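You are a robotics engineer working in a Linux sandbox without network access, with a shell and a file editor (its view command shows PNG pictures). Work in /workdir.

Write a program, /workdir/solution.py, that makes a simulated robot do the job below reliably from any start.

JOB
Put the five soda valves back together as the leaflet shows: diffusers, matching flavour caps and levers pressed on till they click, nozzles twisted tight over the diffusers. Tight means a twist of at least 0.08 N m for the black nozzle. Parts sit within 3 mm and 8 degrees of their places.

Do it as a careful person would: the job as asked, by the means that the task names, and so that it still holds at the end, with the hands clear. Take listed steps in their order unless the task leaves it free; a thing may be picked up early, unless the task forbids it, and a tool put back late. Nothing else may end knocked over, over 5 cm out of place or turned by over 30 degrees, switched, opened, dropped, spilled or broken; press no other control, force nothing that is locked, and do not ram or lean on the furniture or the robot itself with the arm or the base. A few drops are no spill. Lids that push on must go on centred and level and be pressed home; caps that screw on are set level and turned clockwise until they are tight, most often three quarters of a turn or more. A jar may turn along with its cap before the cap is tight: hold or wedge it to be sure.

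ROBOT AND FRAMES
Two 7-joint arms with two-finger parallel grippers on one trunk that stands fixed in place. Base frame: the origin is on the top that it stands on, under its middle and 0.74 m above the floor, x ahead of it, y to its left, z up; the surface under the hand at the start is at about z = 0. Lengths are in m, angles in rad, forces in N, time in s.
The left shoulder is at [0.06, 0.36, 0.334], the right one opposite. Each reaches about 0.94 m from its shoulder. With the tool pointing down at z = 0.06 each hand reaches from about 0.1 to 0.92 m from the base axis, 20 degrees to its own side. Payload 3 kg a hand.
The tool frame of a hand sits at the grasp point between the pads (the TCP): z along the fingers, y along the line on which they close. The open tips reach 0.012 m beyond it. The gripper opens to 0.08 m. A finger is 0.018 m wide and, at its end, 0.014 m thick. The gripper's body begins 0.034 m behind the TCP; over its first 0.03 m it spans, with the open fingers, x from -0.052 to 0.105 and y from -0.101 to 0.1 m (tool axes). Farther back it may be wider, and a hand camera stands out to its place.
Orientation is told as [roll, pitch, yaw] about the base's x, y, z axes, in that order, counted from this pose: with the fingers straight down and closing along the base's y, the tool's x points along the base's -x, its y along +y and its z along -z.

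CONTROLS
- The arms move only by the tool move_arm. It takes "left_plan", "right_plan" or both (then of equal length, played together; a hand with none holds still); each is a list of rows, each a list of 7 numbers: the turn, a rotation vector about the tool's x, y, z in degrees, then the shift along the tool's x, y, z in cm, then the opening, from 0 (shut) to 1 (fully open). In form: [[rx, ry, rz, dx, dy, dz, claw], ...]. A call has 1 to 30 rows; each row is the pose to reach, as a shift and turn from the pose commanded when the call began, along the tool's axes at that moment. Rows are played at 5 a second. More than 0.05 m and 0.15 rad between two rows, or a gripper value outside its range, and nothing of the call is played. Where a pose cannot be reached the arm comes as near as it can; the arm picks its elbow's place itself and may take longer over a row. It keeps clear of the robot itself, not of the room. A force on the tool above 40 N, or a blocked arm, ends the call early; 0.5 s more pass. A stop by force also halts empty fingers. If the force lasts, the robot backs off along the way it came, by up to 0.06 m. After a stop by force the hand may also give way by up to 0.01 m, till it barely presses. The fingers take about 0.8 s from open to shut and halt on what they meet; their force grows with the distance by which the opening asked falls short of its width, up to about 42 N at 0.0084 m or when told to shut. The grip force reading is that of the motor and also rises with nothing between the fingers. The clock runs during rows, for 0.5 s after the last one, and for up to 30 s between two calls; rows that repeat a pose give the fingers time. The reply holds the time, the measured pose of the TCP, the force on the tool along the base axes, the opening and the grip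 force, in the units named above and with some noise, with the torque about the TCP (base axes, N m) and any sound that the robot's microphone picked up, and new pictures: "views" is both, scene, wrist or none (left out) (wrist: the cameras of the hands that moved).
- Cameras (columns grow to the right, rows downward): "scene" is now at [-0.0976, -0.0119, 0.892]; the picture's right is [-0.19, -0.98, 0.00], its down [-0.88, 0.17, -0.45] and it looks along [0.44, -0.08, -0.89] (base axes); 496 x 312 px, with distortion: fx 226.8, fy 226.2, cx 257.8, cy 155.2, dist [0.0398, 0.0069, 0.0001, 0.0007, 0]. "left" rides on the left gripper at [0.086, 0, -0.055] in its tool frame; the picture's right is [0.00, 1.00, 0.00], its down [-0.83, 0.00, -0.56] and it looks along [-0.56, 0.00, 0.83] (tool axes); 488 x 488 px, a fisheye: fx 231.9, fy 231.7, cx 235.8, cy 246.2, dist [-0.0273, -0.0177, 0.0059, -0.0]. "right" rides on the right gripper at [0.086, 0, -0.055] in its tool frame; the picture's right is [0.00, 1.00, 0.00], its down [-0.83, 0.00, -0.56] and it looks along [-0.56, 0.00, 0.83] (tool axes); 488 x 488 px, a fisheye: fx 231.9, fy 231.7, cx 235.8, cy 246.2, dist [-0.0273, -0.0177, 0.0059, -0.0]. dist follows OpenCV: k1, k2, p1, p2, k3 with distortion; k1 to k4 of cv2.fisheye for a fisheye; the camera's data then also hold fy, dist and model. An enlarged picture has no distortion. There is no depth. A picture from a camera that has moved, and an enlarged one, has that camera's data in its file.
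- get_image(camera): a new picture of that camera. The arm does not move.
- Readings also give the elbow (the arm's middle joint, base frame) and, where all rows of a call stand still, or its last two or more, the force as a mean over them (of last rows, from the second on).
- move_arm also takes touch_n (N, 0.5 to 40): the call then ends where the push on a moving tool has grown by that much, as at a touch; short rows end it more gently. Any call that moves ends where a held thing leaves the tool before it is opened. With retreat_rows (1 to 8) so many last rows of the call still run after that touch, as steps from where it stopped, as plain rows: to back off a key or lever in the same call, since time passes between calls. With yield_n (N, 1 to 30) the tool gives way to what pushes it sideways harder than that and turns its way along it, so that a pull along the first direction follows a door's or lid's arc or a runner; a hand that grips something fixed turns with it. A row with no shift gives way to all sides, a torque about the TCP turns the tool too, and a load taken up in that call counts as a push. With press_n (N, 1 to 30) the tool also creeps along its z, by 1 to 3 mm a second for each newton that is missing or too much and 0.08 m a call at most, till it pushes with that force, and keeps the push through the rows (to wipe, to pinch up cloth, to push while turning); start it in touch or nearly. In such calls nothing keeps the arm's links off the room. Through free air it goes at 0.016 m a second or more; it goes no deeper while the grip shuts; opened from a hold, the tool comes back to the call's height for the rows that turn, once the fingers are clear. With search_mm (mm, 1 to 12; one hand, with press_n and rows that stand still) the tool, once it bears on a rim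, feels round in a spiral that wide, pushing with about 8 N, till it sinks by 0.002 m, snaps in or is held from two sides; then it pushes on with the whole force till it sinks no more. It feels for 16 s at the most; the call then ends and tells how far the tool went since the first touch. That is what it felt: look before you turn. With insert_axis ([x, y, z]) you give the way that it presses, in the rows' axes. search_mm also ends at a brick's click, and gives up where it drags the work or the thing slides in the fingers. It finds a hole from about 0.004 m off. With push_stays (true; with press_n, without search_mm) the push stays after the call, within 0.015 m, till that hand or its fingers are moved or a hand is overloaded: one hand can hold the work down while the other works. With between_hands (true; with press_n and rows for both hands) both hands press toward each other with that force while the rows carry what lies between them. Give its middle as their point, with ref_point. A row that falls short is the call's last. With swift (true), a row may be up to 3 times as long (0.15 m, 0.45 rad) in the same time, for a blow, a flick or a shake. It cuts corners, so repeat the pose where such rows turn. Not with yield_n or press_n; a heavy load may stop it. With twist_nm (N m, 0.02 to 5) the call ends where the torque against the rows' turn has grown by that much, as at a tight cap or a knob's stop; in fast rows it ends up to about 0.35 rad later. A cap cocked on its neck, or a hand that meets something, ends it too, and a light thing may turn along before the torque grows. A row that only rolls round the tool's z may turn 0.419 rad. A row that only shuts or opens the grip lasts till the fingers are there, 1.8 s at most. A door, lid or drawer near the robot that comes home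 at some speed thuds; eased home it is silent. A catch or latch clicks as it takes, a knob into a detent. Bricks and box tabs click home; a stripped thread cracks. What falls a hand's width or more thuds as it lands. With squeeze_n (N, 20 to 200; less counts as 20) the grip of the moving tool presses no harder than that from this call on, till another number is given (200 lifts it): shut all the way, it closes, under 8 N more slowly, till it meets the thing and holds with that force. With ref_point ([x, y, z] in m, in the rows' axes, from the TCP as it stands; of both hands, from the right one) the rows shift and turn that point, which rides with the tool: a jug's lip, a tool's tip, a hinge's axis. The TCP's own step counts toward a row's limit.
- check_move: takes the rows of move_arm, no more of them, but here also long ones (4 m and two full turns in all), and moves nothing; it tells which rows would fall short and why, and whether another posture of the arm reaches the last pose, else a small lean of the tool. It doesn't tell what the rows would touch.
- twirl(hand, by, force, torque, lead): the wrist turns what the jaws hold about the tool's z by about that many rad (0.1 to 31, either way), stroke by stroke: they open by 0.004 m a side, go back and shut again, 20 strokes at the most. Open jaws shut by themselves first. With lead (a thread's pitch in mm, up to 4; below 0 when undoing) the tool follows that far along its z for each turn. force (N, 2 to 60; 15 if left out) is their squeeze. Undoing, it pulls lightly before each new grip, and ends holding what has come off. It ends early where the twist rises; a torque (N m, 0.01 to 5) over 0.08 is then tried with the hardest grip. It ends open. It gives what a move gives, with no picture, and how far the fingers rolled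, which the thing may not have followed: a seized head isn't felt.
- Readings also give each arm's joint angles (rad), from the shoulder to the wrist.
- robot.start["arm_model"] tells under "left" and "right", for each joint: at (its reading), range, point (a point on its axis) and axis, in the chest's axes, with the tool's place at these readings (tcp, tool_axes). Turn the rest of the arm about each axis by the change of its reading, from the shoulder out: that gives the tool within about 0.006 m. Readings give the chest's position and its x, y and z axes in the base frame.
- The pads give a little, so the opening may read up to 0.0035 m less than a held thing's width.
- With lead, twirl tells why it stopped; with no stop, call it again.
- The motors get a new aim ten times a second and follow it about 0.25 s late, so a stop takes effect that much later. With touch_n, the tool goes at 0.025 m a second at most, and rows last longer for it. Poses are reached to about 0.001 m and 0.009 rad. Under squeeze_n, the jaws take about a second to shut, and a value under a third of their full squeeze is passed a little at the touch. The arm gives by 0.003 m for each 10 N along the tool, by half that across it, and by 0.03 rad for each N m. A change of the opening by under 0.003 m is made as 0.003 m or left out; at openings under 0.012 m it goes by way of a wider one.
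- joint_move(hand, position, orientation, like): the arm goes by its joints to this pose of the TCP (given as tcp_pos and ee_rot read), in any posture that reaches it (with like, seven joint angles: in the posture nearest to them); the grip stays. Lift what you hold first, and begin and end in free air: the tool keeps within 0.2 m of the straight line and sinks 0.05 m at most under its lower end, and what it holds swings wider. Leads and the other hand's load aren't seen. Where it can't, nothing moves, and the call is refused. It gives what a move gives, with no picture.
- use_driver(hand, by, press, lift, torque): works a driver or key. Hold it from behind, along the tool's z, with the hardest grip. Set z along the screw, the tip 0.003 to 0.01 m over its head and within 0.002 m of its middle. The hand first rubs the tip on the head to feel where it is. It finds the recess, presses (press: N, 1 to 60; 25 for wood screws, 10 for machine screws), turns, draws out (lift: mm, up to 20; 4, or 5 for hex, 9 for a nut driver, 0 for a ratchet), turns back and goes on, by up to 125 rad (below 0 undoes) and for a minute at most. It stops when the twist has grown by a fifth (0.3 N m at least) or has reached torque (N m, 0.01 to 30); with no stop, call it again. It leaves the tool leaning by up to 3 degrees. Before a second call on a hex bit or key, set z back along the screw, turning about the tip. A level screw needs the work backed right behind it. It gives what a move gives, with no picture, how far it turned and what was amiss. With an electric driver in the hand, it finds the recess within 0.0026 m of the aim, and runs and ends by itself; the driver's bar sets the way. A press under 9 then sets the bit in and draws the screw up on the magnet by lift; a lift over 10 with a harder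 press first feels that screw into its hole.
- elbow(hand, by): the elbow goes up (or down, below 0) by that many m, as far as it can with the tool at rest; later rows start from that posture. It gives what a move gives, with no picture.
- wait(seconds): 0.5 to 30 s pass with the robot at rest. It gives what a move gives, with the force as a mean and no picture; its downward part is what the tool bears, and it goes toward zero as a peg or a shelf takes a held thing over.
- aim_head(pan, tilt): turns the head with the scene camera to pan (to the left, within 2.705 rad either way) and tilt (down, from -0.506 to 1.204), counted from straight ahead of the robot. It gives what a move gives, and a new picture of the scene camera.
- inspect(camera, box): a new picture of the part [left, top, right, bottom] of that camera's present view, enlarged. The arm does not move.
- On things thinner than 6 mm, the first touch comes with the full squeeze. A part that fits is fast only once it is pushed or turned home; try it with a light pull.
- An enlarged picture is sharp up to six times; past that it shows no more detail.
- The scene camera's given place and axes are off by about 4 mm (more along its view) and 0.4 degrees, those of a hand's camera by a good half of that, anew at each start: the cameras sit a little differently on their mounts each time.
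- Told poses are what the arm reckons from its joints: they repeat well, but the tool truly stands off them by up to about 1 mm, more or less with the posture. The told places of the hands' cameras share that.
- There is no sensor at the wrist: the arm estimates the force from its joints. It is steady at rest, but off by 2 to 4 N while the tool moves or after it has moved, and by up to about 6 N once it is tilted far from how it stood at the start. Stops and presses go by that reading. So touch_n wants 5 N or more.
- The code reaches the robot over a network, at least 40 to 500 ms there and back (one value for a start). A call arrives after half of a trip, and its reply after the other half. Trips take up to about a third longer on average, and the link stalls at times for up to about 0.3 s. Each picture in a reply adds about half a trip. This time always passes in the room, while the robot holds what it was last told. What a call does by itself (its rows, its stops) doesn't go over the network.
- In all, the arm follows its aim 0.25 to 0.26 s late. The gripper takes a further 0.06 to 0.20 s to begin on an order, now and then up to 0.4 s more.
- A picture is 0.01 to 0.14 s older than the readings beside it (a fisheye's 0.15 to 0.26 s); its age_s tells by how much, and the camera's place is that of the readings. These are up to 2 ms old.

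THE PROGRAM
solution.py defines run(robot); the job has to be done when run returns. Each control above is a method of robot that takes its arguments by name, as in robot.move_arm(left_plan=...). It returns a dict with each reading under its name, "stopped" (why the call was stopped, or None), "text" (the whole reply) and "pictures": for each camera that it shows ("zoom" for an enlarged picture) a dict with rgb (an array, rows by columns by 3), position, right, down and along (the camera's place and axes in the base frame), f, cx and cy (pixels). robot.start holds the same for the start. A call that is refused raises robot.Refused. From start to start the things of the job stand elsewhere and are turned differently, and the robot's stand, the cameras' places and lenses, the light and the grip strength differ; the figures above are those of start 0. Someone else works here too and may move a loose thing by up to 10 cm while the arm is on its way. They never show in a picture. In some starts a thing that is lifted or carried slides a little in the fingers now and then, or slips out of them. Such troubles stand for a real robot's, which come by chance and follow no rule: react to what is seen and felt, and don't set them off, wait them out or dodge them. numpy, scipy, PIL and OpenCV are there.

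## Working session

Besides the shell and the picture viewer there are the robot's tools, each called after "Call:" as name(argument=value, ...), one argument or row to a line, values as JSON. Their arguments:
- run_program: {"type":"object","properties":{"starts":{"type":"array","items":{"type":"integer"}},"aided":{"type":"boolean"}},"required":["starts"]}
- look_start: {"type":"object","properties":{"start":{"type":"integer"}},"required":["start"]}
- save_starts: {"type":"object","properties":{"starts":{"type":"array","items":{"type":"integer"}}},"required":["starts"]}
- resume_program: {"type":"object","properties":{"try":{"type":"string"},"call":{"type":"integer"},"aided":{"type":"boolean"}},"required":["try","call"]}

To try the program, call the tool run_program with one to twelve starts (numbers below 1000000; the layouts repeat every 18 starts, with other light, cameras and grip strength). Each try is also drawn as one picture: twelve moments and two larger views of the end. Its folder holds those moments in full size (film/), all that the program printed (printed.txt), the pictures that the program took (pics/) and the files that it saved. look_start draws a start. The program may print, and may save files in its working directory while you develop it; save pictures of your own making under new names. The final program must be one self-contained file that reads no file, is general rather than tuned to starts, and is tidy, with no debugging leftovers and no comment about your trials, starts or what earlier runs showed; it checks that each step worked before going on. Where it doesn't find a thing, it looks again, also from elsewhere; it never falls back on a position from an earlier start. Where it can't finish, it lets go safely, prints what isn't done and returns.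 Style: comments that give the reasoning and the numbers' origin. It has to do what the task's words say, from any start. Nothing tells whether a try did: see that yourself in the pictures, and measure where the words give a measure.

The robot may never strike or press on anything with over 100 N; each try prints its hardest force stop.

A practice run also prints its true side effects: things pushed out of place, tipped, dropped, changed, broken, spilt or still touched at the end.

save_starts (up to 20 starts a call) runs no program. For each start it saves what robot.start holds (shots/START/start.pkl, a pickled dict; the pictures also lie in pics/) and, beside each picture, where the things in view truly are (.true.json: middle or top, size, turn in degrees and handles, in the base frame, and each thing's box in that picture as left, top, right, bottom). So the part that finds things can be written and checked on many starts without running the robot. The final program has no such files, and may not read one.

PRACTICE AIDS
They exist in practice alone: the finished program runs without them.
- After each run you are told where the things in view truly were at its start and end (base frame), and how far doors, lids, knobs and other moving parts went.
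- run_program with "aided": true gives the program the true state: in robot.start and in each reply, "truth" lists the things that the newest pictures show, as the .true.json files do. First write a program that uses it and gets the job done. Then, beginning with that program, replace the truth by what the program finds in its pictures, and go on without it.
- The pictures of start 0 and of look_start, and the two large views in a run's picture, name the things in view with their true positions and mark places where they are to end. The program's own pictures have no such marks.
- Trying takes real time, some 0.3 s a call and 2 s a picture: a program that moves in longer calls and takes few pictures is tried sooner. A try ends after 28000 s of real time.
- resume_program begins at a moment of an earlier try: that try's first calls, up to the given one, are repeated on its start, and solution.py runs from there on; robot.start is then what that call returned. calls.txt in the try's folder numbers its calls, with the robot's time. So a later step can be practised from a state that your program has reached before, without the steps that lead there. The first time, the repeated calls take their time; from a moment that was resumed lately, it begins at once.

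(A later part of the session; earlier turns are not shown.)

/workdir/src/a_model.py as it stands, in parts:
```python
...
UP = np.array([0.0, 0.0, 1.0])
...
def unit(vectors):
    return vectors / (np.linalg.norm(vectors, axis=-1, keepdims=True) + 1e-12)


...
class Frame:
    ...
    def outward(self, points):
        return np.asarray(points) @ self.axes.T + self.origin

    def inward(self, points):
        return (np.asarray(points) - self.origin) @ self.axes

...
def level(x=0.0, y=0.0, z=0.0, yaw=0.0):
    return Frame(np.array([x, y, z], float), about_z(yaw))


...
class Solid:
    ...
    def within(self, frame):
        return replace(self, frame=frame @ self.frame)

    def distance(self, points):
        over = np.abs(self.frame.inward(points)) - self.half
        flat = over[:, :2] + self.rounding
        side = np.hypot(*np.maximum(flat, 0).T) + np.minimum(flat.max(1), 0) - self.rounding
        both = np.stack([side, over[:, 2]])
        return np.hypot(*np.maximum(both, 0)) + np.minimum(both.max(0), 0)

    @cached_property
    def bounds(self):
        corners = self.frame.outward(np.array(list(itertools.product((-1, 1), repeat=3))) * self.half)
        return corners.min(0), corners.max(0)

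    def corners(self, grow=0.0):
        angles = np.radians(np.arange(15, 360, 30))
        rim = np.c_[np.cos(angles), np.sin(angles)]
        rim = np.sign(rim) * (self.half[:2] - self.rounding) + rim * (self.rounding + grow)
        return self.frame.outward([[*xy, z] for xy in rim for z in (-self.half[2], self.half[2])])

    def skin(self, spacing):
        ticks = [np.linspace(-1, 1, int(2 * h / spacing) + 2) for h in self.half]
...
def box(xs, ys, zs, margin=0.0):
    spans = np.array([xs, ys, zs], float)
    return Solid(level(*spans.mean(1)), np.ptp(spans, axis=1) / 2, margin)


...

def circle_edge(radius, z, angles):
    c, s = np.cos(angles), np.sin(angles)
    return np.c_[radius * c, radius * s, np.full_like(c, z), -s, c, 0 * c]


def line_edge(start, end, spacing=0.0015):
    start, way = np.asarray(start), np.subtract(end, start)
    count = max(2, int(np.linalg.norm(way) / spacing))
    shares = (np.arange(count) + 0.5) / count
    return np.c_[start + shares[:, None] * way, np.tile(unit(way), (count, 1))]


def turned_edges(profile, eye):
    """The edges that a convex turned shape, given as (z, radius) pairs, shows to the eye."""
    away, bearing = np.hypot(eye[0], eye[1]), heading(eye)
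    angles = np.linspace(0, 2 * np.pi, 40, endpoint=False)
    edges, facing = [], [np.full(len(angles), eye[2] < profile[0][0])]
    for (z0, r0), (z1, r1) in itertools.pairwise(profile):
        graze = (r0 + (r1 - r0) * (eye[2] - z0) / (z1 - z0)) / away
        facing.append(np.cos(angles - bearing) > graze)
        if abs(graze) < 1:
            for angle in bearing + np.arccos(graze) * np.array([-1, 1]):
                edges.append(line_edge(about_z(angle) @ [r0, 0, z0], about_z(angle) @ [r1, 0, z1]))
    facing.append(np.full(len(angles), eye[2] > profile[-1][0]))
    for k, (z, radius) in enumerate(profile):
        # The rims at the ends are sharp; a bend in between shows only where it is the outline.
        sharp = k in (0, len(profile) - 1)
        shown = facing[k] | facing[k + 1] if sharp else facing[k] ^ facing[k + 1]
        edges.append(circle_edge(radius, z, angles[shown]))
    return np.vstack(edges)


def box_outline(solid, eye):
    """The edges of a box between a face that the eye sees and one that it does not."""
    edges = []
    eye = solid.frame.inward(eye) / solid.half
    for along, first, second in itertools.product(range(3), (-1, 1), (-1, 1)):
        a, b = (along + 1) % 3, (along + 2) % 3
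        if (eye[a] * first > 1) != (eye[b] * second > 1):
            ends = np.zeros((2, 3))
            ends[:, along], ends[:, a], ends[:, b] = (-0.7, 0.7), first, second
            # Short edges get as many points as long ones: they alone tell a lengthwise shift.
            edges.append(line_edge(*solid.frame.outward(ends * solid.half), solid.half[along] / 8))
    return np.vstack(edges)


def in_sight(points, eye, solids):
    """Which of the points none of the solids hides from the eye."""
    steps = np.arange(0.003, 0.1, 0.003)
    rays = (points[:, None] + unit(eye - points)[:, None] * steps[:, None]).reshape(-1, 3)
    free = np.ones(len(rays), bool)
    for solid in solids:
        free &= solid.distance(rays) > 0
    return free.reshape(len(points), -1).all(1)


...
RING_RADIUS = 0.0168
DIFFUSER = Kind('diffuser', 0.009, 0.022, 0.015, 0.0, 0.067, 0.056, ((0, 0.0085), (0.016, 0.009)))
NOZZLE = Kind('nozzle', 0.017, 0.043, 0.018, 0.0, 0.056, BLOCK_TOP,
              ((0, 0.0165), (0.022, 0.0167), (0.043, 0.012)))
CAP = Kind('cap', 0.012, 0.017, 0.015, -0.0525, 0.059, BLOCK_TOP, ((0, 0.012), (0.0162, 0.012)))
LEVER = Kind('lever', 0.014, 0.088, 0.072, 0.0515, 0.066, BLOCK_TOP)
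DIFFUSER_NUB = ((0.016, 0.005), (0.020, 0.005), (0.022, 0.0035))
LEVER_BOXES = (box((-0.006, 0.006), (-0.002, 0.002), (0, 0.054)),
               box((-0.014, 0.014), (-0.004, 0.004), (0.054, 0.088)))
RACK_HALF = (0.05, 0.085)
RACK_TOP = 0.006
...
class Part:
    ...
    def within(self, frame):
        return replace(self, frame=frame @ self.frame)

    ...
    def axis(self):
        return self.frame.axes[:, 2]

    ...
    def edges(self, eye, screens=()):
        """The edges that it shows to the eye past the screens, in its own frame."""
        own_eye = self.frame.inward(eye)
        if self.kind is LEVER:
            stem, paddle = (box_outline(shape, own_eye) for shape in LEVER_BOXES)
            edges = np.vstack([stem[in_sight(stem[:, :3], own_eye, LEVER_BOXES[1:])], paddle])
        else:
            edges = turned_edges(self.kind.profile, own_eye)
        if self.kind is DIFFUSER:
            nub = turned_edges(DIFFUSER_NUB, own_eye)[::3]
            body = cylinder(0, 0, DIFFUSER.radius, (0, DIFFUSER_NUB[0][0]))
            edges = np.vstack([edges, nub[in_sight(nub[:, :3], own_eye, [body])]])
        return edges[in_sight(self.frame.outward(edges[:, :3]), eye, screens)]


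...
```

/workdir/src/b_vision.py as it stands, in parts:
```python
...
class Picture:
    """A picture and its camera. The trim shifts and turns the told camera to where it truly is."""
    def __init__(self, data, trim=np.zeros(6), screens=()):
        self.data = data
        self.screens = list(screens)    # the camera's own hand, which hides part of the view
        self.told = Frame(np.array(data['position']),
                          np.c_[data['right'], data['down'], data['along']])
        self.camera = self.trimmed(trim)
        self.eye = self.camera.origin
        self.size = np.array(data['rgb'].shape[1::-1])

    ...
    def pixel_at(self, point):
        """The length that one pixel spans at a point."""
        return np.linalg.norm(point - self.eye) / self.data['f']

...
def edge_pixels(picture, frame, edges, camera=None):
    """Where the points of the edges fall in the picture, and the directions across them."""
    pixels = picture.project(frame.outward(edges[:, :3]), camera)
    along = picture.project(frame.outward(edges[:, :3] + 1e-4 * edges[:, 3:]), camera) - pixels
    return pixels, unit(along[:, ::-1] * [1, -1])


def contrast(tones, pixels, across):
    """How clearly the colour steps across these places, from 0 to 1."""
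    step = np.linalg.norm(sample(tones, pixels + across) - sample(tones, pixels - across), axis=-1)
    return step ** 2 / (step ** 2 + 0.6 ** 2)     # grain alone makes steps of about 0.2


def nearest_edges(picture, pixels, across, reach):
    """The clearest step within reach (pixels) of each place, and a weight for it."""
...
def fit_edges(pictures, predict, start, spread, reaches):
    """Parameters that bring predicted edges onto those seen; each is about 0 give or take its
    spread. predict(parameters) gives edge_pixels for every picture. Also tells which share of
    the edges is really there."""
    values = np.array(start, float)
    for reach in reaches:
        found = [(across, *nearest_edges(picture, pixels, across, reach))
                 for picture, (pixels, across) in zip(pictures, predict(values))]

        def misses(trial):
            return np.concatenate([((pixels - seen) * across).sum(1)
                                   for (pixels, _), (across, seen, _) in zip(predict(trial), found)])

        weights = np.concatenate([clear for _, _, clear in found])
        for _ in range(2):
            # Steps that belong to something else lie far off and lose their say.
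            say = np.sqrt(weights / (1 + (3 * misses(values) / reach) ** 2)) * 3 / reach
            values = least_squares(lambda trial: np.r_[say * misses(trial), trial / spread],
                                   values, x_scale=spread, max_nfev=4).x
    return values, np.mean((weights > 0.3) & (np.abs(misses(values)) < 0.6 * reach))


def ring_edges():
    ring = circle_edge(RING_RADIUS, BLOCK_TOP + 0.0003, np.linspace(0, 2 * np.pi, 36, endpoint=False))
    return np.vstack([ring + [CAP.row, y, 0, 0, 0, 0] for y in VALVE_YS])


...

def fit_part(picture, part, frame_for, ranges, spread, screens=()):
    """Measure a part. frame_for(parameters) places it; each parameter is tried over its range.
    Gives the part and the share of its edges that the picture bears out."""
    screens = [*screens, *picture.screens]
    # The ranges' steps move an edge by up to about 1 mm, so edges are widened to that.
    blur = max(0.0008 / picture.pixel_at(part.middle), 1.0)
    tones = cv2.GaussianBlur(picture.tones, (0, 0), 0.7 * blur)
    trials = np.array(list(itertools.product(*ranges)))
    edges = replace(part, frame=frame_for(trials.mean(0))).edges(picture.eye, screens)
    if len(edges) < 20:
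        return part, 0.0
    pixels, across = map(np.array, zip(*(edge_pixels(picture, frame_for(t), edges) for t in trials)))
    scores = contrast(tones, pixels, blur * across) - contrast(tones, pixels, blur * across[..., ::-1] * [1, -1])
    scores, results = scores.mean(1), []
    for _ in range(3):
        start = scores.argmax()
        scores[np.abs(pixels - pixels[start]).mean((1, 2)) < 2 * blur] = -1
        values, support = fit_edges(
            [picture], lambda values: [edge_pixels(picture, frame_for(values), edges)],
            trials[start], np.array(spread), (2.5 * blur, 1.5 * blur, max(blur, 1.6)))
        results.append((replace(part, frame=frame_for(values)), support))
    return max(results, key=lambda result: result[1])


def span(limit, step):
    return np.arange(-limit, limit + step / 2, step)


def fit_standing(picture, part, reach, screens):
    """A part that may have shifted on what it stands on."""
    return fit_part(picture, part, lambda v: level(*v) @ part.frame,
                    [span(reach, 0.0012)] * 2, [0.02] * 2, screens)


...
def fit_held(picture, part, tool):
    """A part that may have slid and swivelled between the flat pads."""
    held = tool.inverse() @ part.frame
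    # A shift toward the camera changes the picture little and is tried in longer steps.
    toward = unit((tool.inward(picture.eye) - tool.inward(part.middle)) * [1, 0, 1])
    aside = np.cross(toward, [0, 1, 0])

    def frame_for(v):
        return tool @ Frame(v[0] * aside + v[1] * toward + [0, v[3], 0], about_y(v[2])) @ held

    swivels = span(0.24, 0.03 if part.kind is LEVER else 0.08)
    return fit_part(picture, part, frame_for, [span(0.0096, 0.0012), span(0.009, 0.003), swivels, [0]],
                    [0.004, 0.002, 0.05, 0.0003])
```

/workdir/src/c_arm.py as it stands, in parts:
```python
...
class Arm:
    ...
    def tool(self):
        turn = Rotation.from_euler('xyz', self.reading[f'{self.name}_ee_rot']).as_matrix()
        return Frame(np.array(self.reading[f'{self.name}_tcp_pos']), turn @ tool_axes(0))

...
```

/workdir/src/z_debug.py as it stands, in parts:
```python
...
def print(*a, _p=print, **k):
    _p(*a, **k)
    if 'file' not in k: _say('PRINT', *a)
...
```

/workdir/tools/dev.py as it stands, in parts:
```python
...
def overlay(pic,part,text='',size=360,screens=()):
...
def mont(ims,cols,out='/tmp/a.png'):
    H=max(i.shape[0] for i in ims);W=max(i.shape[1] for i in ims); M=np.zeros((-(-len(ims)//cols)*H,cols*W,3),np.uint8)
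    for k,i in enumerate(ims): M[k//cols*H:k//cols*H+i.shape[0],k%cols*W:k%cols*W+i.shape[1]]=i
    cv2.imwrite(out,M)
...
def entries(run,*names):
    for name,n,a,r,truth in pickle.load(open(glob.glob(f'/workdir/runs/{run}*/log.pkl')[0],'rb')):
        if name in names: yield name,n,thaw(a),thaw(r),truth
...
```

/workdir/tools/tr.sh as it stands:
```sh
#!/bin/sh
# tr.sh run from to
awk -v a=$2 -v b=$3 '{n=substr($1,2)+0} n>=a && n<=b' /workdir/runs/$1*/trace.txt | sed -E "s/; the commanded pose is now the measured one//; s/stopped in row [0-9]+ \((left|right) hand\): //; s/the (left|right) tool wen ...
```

View /tmp/a.png

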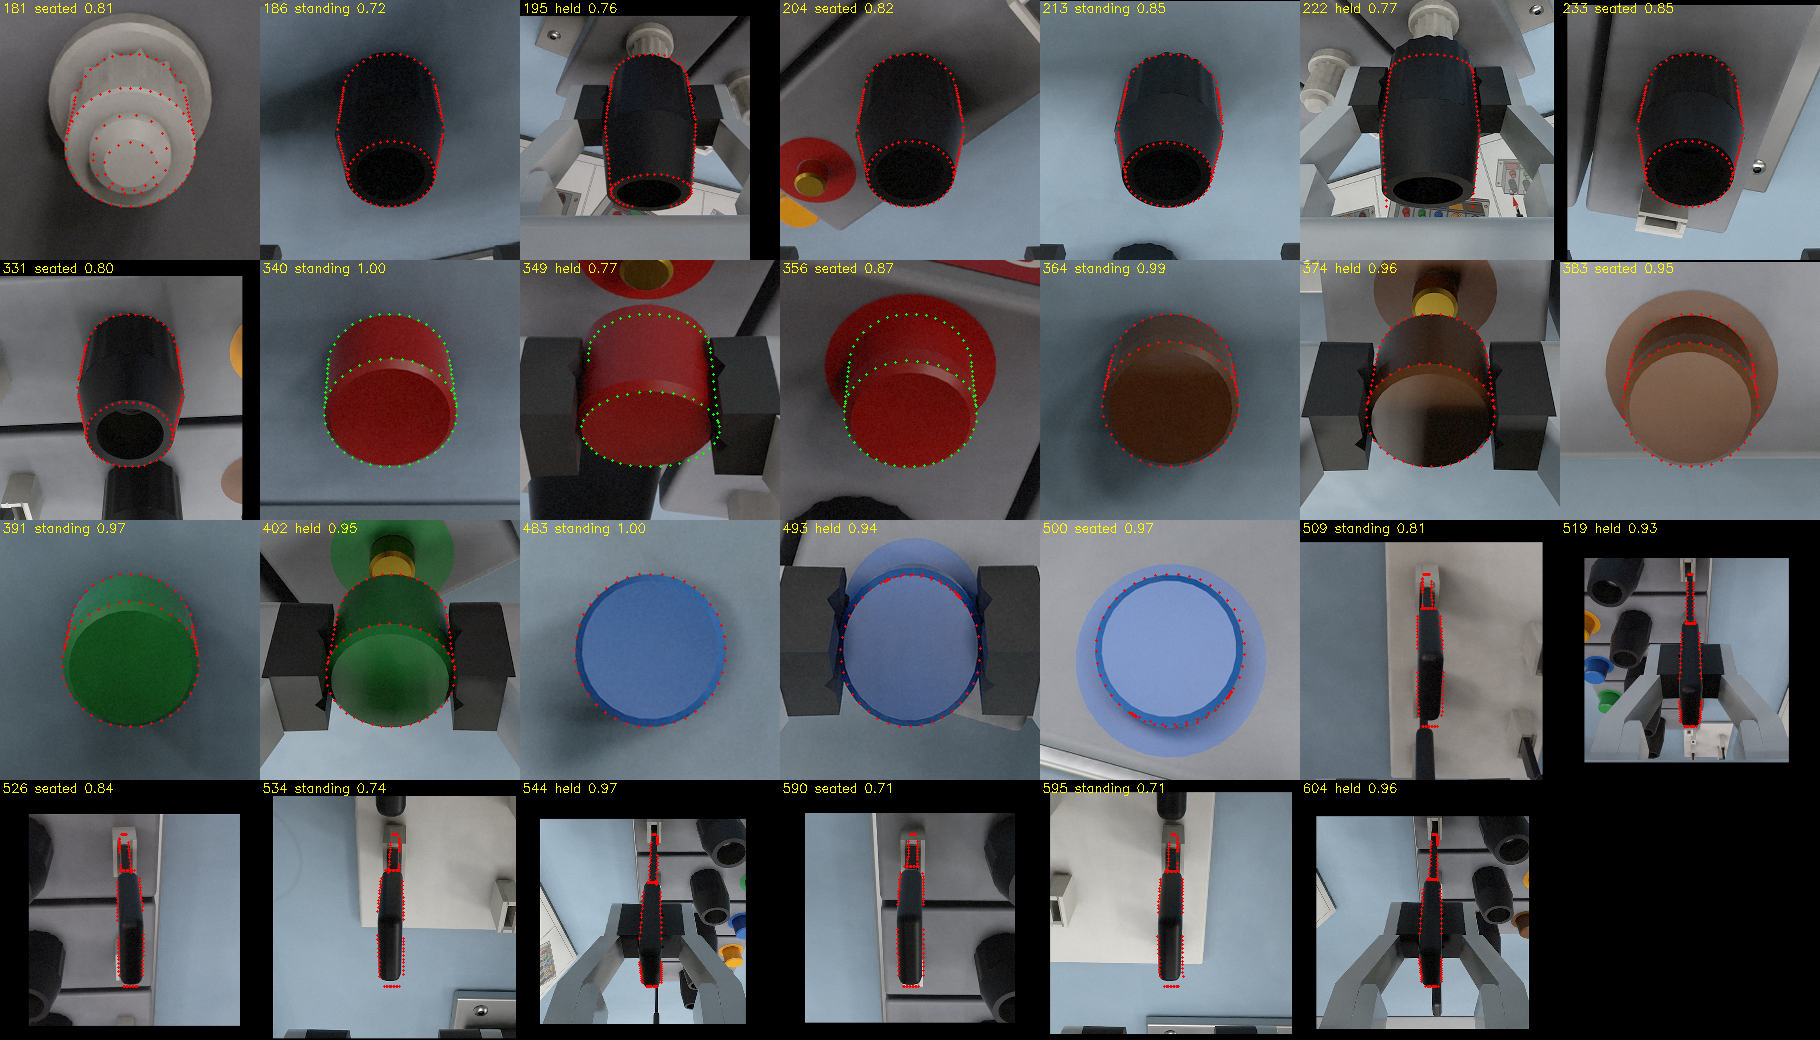

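```bash
cd /workdir; tools/tr.sh 014_start8 0 182 | grep -E "calib|fit_|press_n" | cut -c1-200; cat > /tmp/v.py <<'E'
exec(open('/workdir/tools/dev.py').read())
ims=[]
for name,n,a,r,T in entries('014_start8','fit_standing','fit_held','fit_seated'):
    if n in (222,544,604,595):
        p=a[1] if name=='fit_held' else r[0]
        ims.append(overlay(a[0],p,str(n),size=900)[:,225:-225])
mont(ims,4)
E
python /tmp/v.py
```

```text
[31 28s] calibrate 5 views trim [-0.0007  0.0002 -0.0002 -0.0016  0.0037  0.0026] block [ 0.3653 -0.0312 -0.0001] -0.0005 sup 1.00 0.5s
[54 51s] calibrate 5 views trim [ 0.0031 -0. 0.003  -0.0008 -0.0026  0.0057] block [ 0.3664 -0.0307  0.0001] -0.0063 sup 1.00 0.5s
[69 67s] fit_standing white diffuser [0.3463 0.3482 0.011 ] sup 0.83 moved [ 0.3 -1.8  0. ] axis [0. 0. 1.] vs truth [ 1.3 -0.8  0. ] tilt 0 white diffuser 0.1s
[78 84s] fit_block [-0.77  0.2  -0.  ] 0.1s
[79 84s] fit_held white diffuser [0.3668 0.1058 0.0971] sup 0.82 moved [ 0.4  0.1 -0.2] axis [ 0.11 -0.01  0.99] vs truth [ 1.8 -0.2  0.1] tilt 0 white diffuser 0.1s
[81 88s] . move_ r {'press_n': 6} [0.3672 0.1057 0.0722] [0.002 0.0 -0.015] [0.1 1.2 2.0] 0.0174 j3 -0.014  
[82 94s] . move_ r {'press_n': 28 'search_mm': 4} [0.3677 0.1056 0.0706] [0.009 0.004 -0.016] [0.7 2.2 0.3] 0.0174 j3 -0.003 ['went: [-0.0001 -0.0003 -0.0017]' 'heard: snap' 'it sank and bears again']
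[86 97s] fit_seated white diffuser [0.3665 0.1055 0.067 ] sup 0.91 moved [0. 0. 0.] axis [0. 0. 1.] vs truth [ 1.5 -0.5 -0. ] tilt 0 white diffuser 0.1s
[91 102s] fit_standing white diffuser [0.4357 0.2493 0.011 ] sup 0.84 moved [-0.3  1.3  0. ] axis [0. 0. 1.] vs truth [1.7 0.3 0. ] tilt 0 white diffuser 0.1s
[100 114s] fit_block [-0.07  0.19  0.16] 0.1s
[101 114s] fit_held white diffuser [ 0.3668 -0.0994  0.0968] sup 0.76 moved [ 0.7 -0.2 -0.4] axis [0.06 0. 1.  ] vs truth [ 1.8 -0.4 -1.2] tilt 1 white diffuser 0.1s
[103 118s] . move_ r {'press_n': 6} [0.3664 -0.0984 0.0763] [0.001 0.003 -0.004] [-1.5 0.9 1.1] 0.0174 j3 0.003  
[104 121s] . move_ r {'press_n': 28 'search_mm': 4} [0.3668 -0.0984 0.0698] [-0.002 0.007 -0.001] [2.0 2.5 -1.6] 0.0172 j3 0.002 ['went: [0.0002 -0.0004 -0.0024]' 'heard: snap' 'it sank and bears agai
[108 124s] fit_seated white diffuser [ 0.3659 -0.0984  0.0681] sup 0.90 moved [0.  0.1 1. ] axis [0. 0. 1.] vs truth [ 0.9 -0.4  1.1] tilt 0 white diffuser 0.1s
[115 134s] fit_standing white diffuser [0.4508 0.3466 0.011 ] sup 0.83 moved [-1.2 -1.4  0. ] axis [0. 0. 1.] vs truth [-0.2 -1.4  0. ] tilt 0 white diffuser 0.1s
[124 146s] fit_block [-0.63 -0.48  0.15] 0.1s
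[125 146s] fit_held white diffuser [ 0.3666 -0.1667  0.0982] sup 0.75 moved [ 0.3 -0.7  0.7] axis [ 0.07 -0.02  1.  ] vs truth [ 0.6 -0.7  0.2] tilt 1 white diffuser 0.1s
[129 153s] . move_ l {'press_n': 6} [0.3644 -0.1679 0.083] [0.007 0.257 -0.265] [-1.7 1.1 6.2] 0.0172 j3 0.03  
[130 156s] . move_ l {'press_n': 28 'search_mm': 4} [0.3651 -0.1659 0.0723] [0.0 0.249 -0.267] [-0.3 0.2 2.5] 0.0172 j3 0.033 ['went: [0.0006 0.0017 -0.0104]' 'heard: snap' 'it sank and bears again'] 
[134 160s] fit_seated white diffuser [ 0.365  -0.167 0.0674] sup 0.87 moved [0.1 0.2 0.2] axis [0. 0. 1.] vs truth [-0.  -1. 0.4] tilt 0 white diffuser 0.1s
[140 166s] fit_standing white diffuser [0.3139 0.3886 0.011 ] sup 0.84 moved [-2.1 -1.4  0. ] axis [0. 0. 1.] vs truth [-0.1 -1.4  0. ] tilt 0 white diffuser 0.1s
[149 180s] fit_block [-1.79 -0.63 -0.  ] 0.1s
[150 180s] fit_held white diffuser [0.3664 0.0373 0.0975] sup 0.85 moved [ 0.1 -0.5  0.1] axis [0.06 0.01 1.  ] vs truth [ 0.4 -0.7  0.5] tilt 0 white diffuser 0.1s
[152 183s] . move_ l {'press_n': 6} [0.3649 0.0365 0.0821] [0.003 0.262 -0.004] [-1.2 -0.2 5.3] 0.0172 j3 0.049  
[153 187s] . move_ l {'press_n': 28 'search_mm': 4} [0.3649 0.0381 0.0722] [-0.002 0.258 -0.005] [-1.3 0.5 1.1] 0.0172 j3 0.056 ['went: [-0.0001 0.0013 -0.0096]' 'heard: snap' 'it sank and bears again
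[157 190s] fit_seated white diffuser [0.365  0.037  0.0669] sup 0.89 moved [ 0. 0.4 -0.1] axis [0. 0. 1.] vs truth [ 0.  -1.  -0.1] tilt 0 white diffuser 0.1s
[163 194s] fit_standing white diffuser [0.4674 0.1138 0.011 ] sup 0.86 moved [-0.6 -0.2  0. ] axis [0. 0. 1.] vs truth [ 0.4 -1.2  0. ] tilt 0 white diffuser 0.1s
[171 204s] fit_block [-1.23 -0.75  0.1 ] 0.1s
[172 204s] fit_held white diffuser [ 0.3666 -0.0306  0.0976] sup 0.79 moved [ 0.5 -0.6  0.4] axis [ 0.04 -0. 1.  ] vs truth [ 0.6 -0.6  0.6] tilt 0 white diffuser 0.1s
[176 210s] . move_ l {'press_n': 6} [0.3647 -0.0312 0.0817] [0.0 0.26 -0.005] [-1.9 1.7 5.4] 0.0169 j3 0.014  
[177 214s] . move_ l {'press_n': 28 'search_mm': 4} [0.3648 -0.03 0.0704] [-0.003 0.255 -0.009] [-1.0 0.9 2.2] 0.0169 j3 0.021 ['went: [0.0002 0.0014 -0.0115]' 'heard: snap' 'it sank and bears again']
[181 217s] fit_seated white diffuser [ 0.3652 -0.0311  0.0666] sup 0.81 moved [ 0. 0.4 -0.5] axis [0. 0. 1.] vs truth [ 0.2 -1.1 -0.4] tilt 0 white diffuser 0.1s
```

View /tmp/a.png

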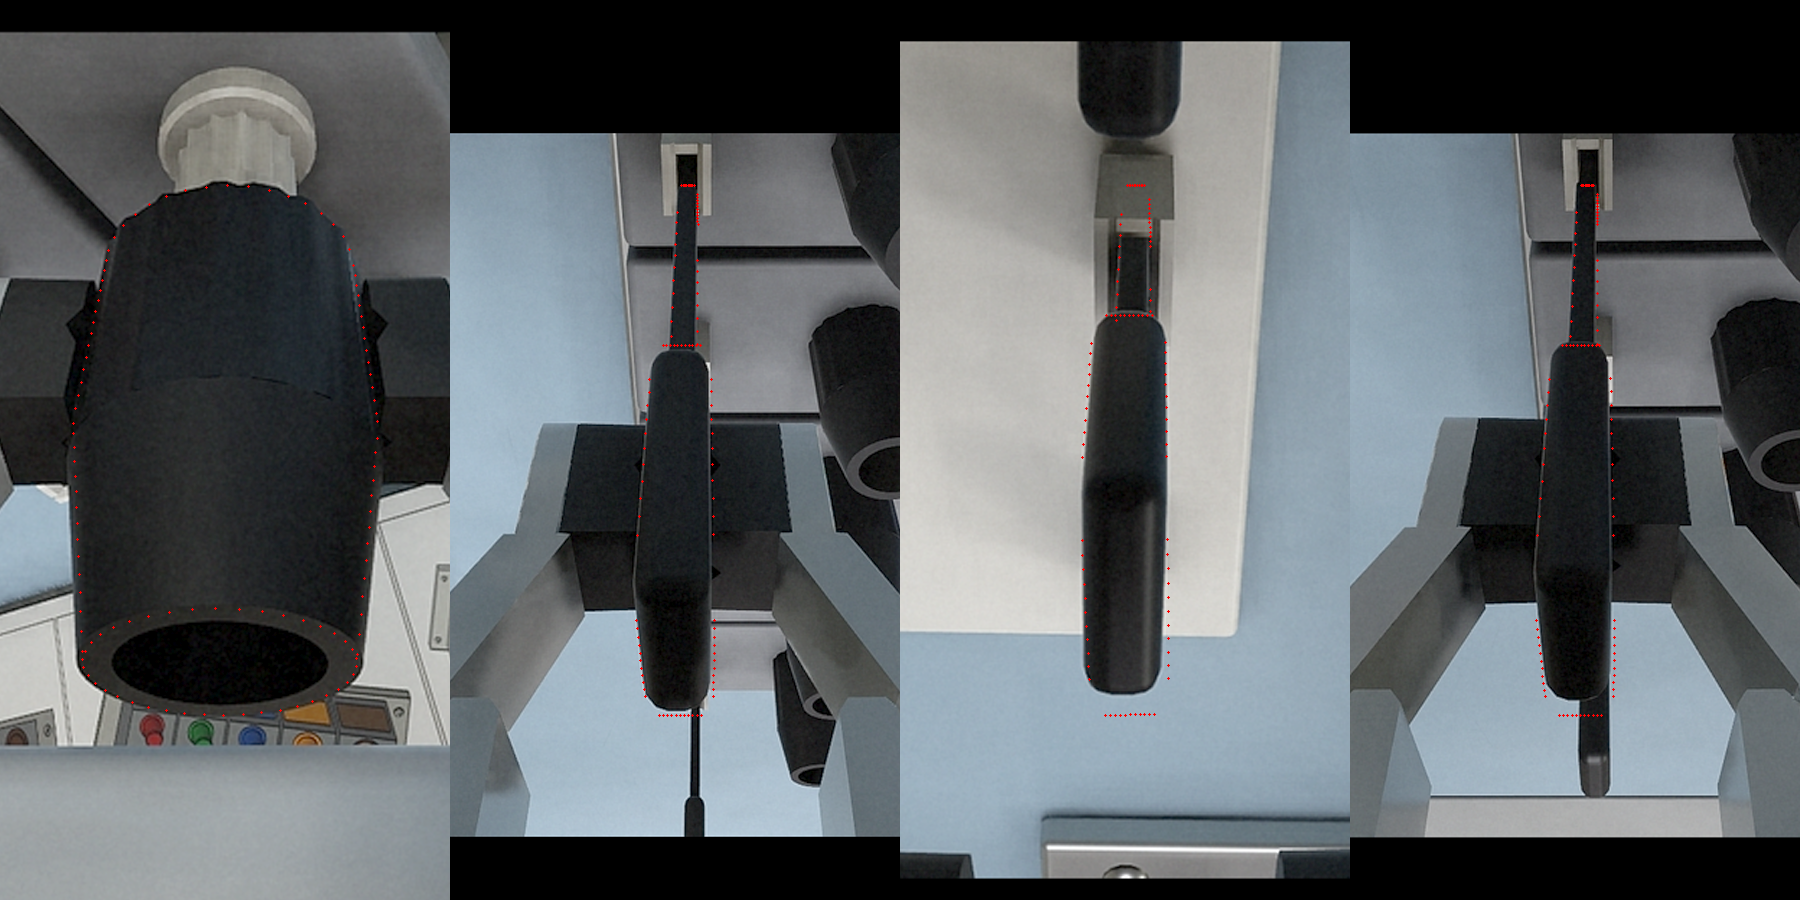

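```bash
cd /workdir && python - <<'E'
p='/workdir/src/a_model.py'; s=open(p).read()
a=s.index('def box_outline'); b=s.index('def in_sight')
s=s[:a]+'''def box_outline(solid, eye, rounding):
    """The rounded edges of a box between a face that the eye sees and one that it does not."""
    edges, core, own_eye = [], solid.half - rounding, solid.frame.inward(eye)
    for along, first, second in itertools.product(range(3), (-1, 1), (-1, 1)):
        a, b = (along + 1) % 3, (along + 2) % 3
        if (own_eye[a] * first > core[a]) != (own_eye[b] * second > core[b]):
            middle, way = np.zeros(3), np.eye(3)[along] * core
            middle[a], middle[b] = first * core[a], second * core[b]
            out = unit(np.cross(way, own_eye - middle))
            middle += rounding * out * np.sign(out @ middle)
            # Short edges get as many points as long ones: they alone tell a lengthwise shift.
            edges.append(line_edge(*solid.frame.outward([middle - way, middle + way]), core[along] / 6))
    return np.vstack(edges)


'''+s[b:]
s=s.replace("stem, paddle = (box_outline(shape, own_eye) for shape in LEVER_BOXES)","stem, paddle = map(box_outline, LEVER_BOXES, [own_eye] * 2, LEVER_ROUNDINGS)")
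s=s.replace("RACK_HALF =","LEVER_ROUNDINGS = (0.0008, 0.0025)\nRACK_HALF =")
open(p,'w').write(s)
E
cat > /tmp/m.py <<'E'
exec(open('/workdir/tools/dev.py').read())
D={k:[] for k in 'diffuser nozzle cap lever'.split()}
for run in ('013','014_start2','014_start8'):
    for name,n,a,r,T in entries(run,'fit_standing','fit_held','fit_seated'):
        if r[1]>0.6: D[r[0].kind.name].append((a[0],a[1] if name=='fit_held' else r[0],name))
def residuals(pic,part,edges,reach_mm=0.9):
    px,ac=edge_pixels(pic,part.frame,edges); k=pic.pixel_at(part.middle)*1000
    seen,w=nearest_edges(pic,px,ac,reach_mm/k); return px,ac,seen,w,k
from scipy.optimize import minimize
def setp(name,v):
    global DIFFUSER_NUB,LEVER_BOXES,LEVER_ROUNDINGS
    v=np.array(v)/1000
    if name=='diffuser':
        object.__setattr__(DIFFUSER,'profile',((0,v[0]),(v[1],v[2]))); DIFFUSER_NUB=((v[3],v[4]),(v[5],v[4]),(0.022,v[6]))
    if name=='nozzle': object.__setattr__(NOZZLE,'profile',((0,v[0]),(v[1],v[2]),(v[3],v[4])))
    if name=='cap': object.__setattr__(CAP,'profile',((0,v[0]),(v[1],v[2])))
    if name=='lever':
        LEVER_BOXES=(box((-0.006,0.006),(-v[0],v[0]),(0,v[1])),box((-v[2],v[2]),(-v[3],v[3]),(v[1],0.088))); LEVER_ROUNDINGS=(0.0008,min(v[4],0.0035))
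for name,v0 in (('diffuser',[8.5,16,9,16,5,20,3.5]),('nozzle',[16.5,22,16.7,43,12]),('cap',[12,16.2,12]),('lever',[2,54,14,4,2.5])):
    data=D[name][-24:]; setp(name,v0); v=np.array(v0,float)
    T=[cv2.GaussianBlur(p.tones,(0,0),0.00015/p.pixel_at(q.middle)) for p,q,_ in data]
    for it in range(3):
        new=[]
        for pic,part,nm in data:
            aside=unit(np.cross(pic.eye-part.middle,UP)); up=unit(np.cross(aside,pic.eye-part.middle))
            e=part.edges(pic.eye,pic.screens)
            val,sup=fit_edges([pic],lambda x:[edge_pixels(pic,level(*x[0]*aside+x[1]*up)@part.frame,e)],[0,0],np.array([0.002]*2),[r/1000/pic.pixel_at(part.middle) for r in (1.5,0.8,0.5)])
            new.append((pic,part.within(level(*val[0]*aside+val[1]*up)),nm))
        data=new
        def score(x):
            setp(name,x); s=0
            for (pic,part,nm),t in zip(data,T):
                e=part.edges(pic.eye); px,ac=edge_pixels(pic,part.frame,e); s+=contrast(t*0.6,px,ac*1.2).mean()
            return s/len(data)
        for k in range(len(v)):
            ds=np.linspace(-1,1,11)*(0.8 if it==0 else 0.4)*(4 if (name,k) in(('nozzle',1),('lever',1)) else 1); v[k]+=ds[np.argmax([score(v+np.eye(len(v))[k]*d) for d in ds])]
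        print(name,len(data),v,score(v),flush=True)
E
python /tmp/m.py
```

```text
diffuser 24 [ 8.98 16.16  9.16 16.32  5.48 19.36  3.5 ] 0.4627477
diffuser 24 [ 8.9  16.24  9.08 16.64  5.48 19.36  3.5 ] 0.49898946
diffuser 24 [ 8.98 16.24  9.08 16.72  5.48 19.36  3.5 ] 0.50260895
nozzle 24 [16.66 25.2  16.54 43.16 12.16] 0.60381836
nozzle 24 [16.58 26.16 16.62 43.08 12.48] 0.6883614
nozzle 24 [16.58 26.16 16.62 43.08 12.48] 0.7268334
cap 17 [11.84 16.04 12.  ] 0.57429904
cap 17 [11.92 16.04 11.92] 0.6066702
cap 17 [11.92 15.96 11.92] 0.6100907
lever 10 [ 2.16 54.   14.    3.68  2.5 ] 0.71820015
lever 10 [ 2.16 53.04 14.    3.76  2.42] 0.73075455
lever 10 [ 2.16 53.04 14.    3.76  2.34] 0.740987
```

```bash
cd /workdir && python - <<'E'
p='/workdir/src/a_model.py'; s=open(p).read()
s=s.replace("((0, 0.0085), (0.016, 0.009))","((0, 0.009), (0.0162, 0.009))")
s=s.replace("((0, 0.0165), (0.022, 0.0167), (0.043, 0.012))","((0, 0.0166), (0.026, 0.0166), (0.043, 0.0125))")
s=s.replace("(0.0162, 0.012)","(0.016, 0.012)")
s=s.replace("DIFFUSER_NUB = ((0.016, 0.005), (0.020, 0.005), (0.022, 0.0035))","DIFFUSER_NUB = ((0.0167, 0.0055), (0.0194, 0.0055), (0.022, 0.0035))\nNOZZLE_BORE = 0.0095")
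s=s.replace("(-0.002, 0.002), (0, 0.054))","(-0.0022, 0.0022), (0, 0.053))").replace("(-0.004, 0.004), (0.054, 0.088))","(-0.0038, 0.0038), (0.053, 0.088))").replace("(0.0008, 0.0025)","(0.0008, 0.0024)")
s=s.replace("-0.0525","-0.052").replace("0.072, 0.0515","0.072, 0.052")
s=s.replace('''        return edges[in_sight(self.frame''','''        if self.kind is NOZZLE and own_eye[2] > NOZZLE.height:
            edges = np.vstack([edges, circle_edge(NOZZLE_BORE, NOZZLE.height)])
        return edges[in_sight(self.frame''')
s=s.replace('''def circle_edge(radius, z, angles):''','''ALL_ROUND = np.linspace(0, 2 * np.pi, 40, endpoint=False)


def circle_edge(radius, z, angles=ALL_ROUND):''').replace('''    angles = np.linspace(0, 2 * np.pi, 40, endpoint=False)
''','''    angles = ALL_ROUND
''').replace("def line_edge(start, end, spacing=0.0015)","def line_edge(start, end, spacing=0.002)")
s=s.replace('''    @cached_property
    def bounds(self):
        corners = self.frame.outward(np.array(list(itertools.product((-1, 1), repeat=3))) * self.half)
        return corners.min(0), corners.max(0)
''','''    def box_corners(self, grow=0.0):
        return self.frame.outward(list(itertools.product((-1, 1), repeat=3)) * (self.half + grow))

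    @cached_property
    def bounds(self):
        return self.box_corners().min(0), self.box_corners().max(0)
''')
open(p,'w').write(s)

p='/workdir/src/b_vision.py'; s=open(p).read()
s=s.replace("BLOCK_TOP + 0.0003, np.linspace(0, 2 * np.pi, 36, endpoint=False))","BLOCK_TOP + 0.0003)")
s=s.replace('''    @cached_property
    def rgb(self):''','''    def scaled(self, factor):
        data = {**self.data, **{name: self.data[name] * factor for name in ('f', 'cx', 'cy')}}
        data['rgb'] = cv2.resize(np.asarray(data['rgb'], np.float32), None, fx=factor, fy=factor,
                                 interpolation=cv2.INTER_AREA if factor < 1 else cv2.INTER_LINEAR)
        return Picture(data, self.trim, self.screens)

    @cached_property
    def rgb(self):''').replace("        self.data = data\n","        self.data, self.trim = data, trim\n")
a=s.index('def fit_part('); b=s.index('def span(')
s=s[:a]+'''def fit_part(picture, part, frame_for, ranges, spread, screens=()):
    """Measure a part. frame_for(parameters) places it; each parameter is tried over its range.
    Gives the part and the share of its edges that the picture bears out."""
    # At 0.25 mm a pixel most of the grain is gone, and all pictures are judged alike.
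    picture = picture.scaled(picture.pixel_at(part.middle) / 0.00025)
    screens = [solid for solid in (*screens, *picture.screens)
               if solid.distance(np.linspace(part.middle, picture.eye, 20)).min() < 0.06]

    def edges_for(values):
        return replace(part, frame=frame_for(values)).edges(picture.eye, screens)

    trials = np.array(list(itertools.product(*ranges)), float)
    edges = edges_for(trials.mean(0))
    if len(edges) < 20:
        return part, 0.0
    # The ranges' steps move an edge by up to about 1 mm, so edges are widened to that.
    tones = cv2.GaussianBlur(picture.tones, (0, 0), 1.8)
    pixels, across = map(np.array, zip(*(edge_pixels(picture, frame_for(t), edges) for t in trials)))
    along = across[..., ::-1] * [1, -1]
    scores = (contrast(tones, pixels, 2 * across) - contrast(tones, pixels, 2 * along)).mean(1)
    results = [(part, 0.0)]
    while scores.max() > -1 and len(results) < 6:
        start = scores.argmax()
        scores[np.abs(pixels - pixels[start]).mean((1, 2)) < 4] = -1
        shown = max(edges_for(trials[start]), edges[::2], key=len)
        values, support = fit_edges(
            [picture], lambda values: [edge_pixels(picture, frame_for(values), shown)],
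            trials[start], np.array(spread), (7, 4, 2.5))
        results.append((replace(part, frame=frame_for(values)), support))
    return max(results, key=lambda result: result[1])


'''+s[b:]
s=s.replace("return values, np.mean((weights > 0.3) & (np.abs(misses(values)) < 0.6 * reach))","return values, np.mean(np.minimum(3 * weights, 1) / (1 + (2 * misses(values) / reach) ** 4))")
a=s.index('    swivels = span(')
s=s[:a]+'''    still, support = fit_part(picture, part, frame_for, [[0]] * 4, [0.001, 0.0001, 0.002, 0.001])
    swivels = span(0.3, 0.03 if part.kind is LEVER else 0.1)
    slid, slid_support = fit_part(picture, part, frame_for, [span(0.0108, 0.0012), span(0.009, 0.003), swivels, [0]],
                                  [0.004, 0.002, 0.05, 0.001])
    if support < slid_support - 0.12 or np.linalg.norm(still.middle - part.middle) > 0.0018:
        return slid, slid_support
    # It has not moved. How far it lies from the camera was seen better while it stood.
    return part.within(level(*tool.axes[:, 1] * tool.inward(still.middle)[1] - tool.axes[:, 1] * tool.inward(part.middle)[1])), support
'''
open(p,'w').write(s)
E
cat > /tmp/v.py <<'E'
exec(open('/workdir/tools/dev.py').read())
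ims=[]; fp=fit_part; o=[]
def fit_part(*a):
    r=fp(*a); o.append('%.2f %s %.0f'%(r[1],np.round((r[0].frame.origin-a[1].frame.origin)*1000,1),np.degrees(np.arccos(min(1,r[0].axis@a[1].axis))))); return r
for run in sys.argv[1:]:
  S={}
  for name,n,a,r,T in entries(run,'fit_standing','fit_held','fit_seated'):
    o.clear(); q,sup=globals()[name](*a)
    if name=='fit_held': print(n,q.name,o)
    else: S.setdefault((name,q.kind.name),[]).append('%.2f'%sup+(' %.1f'%((q.middle-a[1].middle)[2]*1000) if name=='fit_seated' else ''))
  for k,v in S.items(): print(k,v)
E
python /tmp/v.py 014_start2 014_start8
```

```text
69 white diffuser ['0.64 [0.2 0.5 0.2] 0', '0.65 [ 0.5  0.5 -1.1] 6']
98 white diffuser ['0.63 [0.4 0.6 0.5] 0', '0.63 [ 2.1  0.3 -2.1] 6']
122 white diffuser ['0.67 [0.3 0.5 0.3] 0', '0.64 [ 1.   0.3 -0.2] 2']
151 white diffuser ['0.69 [0.3 0.9 0.2] 0', '0.61 [0.3 0.7 0.6] 1']
176 white diffuser ['0.76 [0.6 0.6 0.3] 0', '0.68 [ 2.6  0.7 -3.1] 0']
200 black nozzle ['0.57 [-0.3  0.3 -0.1] 0', '0.83 [-1.   0.6 -1. ] 0']
231 black nozzle ['0.85 [-0.   0.6  0.3] 0', '0.86 [0.4 0.9 0.1] 0']
258 black nozzle ['0.82 [-0.3  0.5  0.1] 0', '0.71 [ 2.8  3.4 -0.2] 4']
284 black nozzle ['0.80 [-0.5  0.3  0.1] 0', '0.62 [0.5 1.5 2.2] 4']
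('fit_standing', 'diffuser') ['0.86', '0.81', '0.89', '0.85', '0.91']
('fit_seated', 'diffuser') ['0.67 1.7', '0.62 0.0', '0.82 0.1', '0.81 0.4', '0.79 -1.3']
('fit_standing', 'nozzle') ['0.83', '0.90', '0.94', '0.85', '0.80']
('fit_seated', 'nozzle') ['0.88 -0.6', '0.86 -0.1', '0.84 -0.3']
79 white diffuser ['0.73 [0.2 0.1 0.3] 0', '0.61 [ 0.8  0.2 -1.1] 6']
101 white diffuser ['0.72 [ 0.2 -0.3  0.4] 0', '0.67 [-1.1 -0.1  1.5] 2']
125 white diffuser ['0.63 [ 0.1 -0.6  0.2] 0', '0.71 [ 2.  -1.3 -1.8] 2']
150 white diffuser ['0.60 [ 0.2 -0.5  0.1] 0', '0.63 [ 5.3 -0.6 -2.2] 7']
172 white diffuser ['0.65 [ 0.2 -0.7  0.1] 0', '0.69 [ 1.  -0.6 -0.6] 2']
195 black nozzle ['0.72 [-0.  -1.  -0.6] 0', '0.83 [-0.8 -1.5 -0.2] 0']
222 black nozzle ['0.87 [-0.1  0.1 -0. ] 0', '0.86 [ 0.  0. -0.] 0']
249 black nozzle ['0.88 [0.4 0.1 0.4] 0', '0.89 [0.6 0.4 0.3] 0']
296 black nozzle ['0.87 [-0.   0.1  0.1] 0', '0.80 [0. 0. 0.] 0']
322 black nozzle ['0.88 [ 0.5 -0.2  0.3] 0', '0.88 [ 0.6 -0.2  0.3] 0']
349 red cap ['0.59 [ 0.1 -0.6 -0. ] 0', '0.62 [ 2.3 -0.1 -2.6] 2']
374 brown cap ['0.88 [ 0.   0.2 -0.1] 0', '0.91 [-0.5  0.2 -0.6] 1']
402 green cap ['0.89 [0.  0.4 0.1] 0', '0.90 [-0.3  0.6 -0.2] 0']
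441 green cap ['0.81 [-0.  -0.9 -0. ] 0', '0.83 [-0.3 -0.8 -0.3] 0']
464 orange cap ['0.76 [ 0.2 -0.8 -0. ] 0', '0.79 [-0.3 -1.  -0.5] 1']
493 blue cap ['0.88 [-0.2 -0.2 -0. ] 0', '0.80 [-2.6 -0.5 -6. ] 3']
519 black lever ['0.83 [ 0.   0.2 -0.1] 0', '0.79 [ 0.1 10.6  1.7] 8']
544 black lever ['0.80 [ 0.3 -0.2  0.2] 0', '0.86 [ 0.2 -9.1  1.8] 7']
583 black lever ['0.69 [ 0.2 -0.4 -0.4] 0', '0.82 [ 0.1 -1.4 -0.5] 1']
604 black lever ['0.74 [ 0.3 -0.6 -0.6] 0', '0.77 [  0.  -13.1   1.8] 10']
('fit_standing', 'diffuser') ['0.80', '0.80', '0.90', '0.91', '0.84']
('fit_seated', 'diffuser') ['0.83 0.0', '0.67 0.0', '0.93 -0.1', '0.88 -0.4', '0.83 -0.8']
('fit_standing', 'nozzle') ['0.85', '0.88', '0.90', '0.33', '0.94', '0.88']
('fit_seated', 'nozzle') ['0.88 -0.4', '0.82 0.1', '0.89 0.3', '0.92 0.2', '0.85 0.6']
('fit_standing', 'cap') ['0.92', '0.93', '0.98', '0.97', '0.97', '0.99']
('fit_seated', 'cap') ['0.78 0.4', '0.79 0.9', '0.86 0.0', '0.88 0.4', '0.73 0.0']
('fit_standing', 'lever') ['0.76', '0.72', '0.73', '0.72']
('fit_seated', 'lever') ['0.88 -2.1', '0.89 1.3']
```

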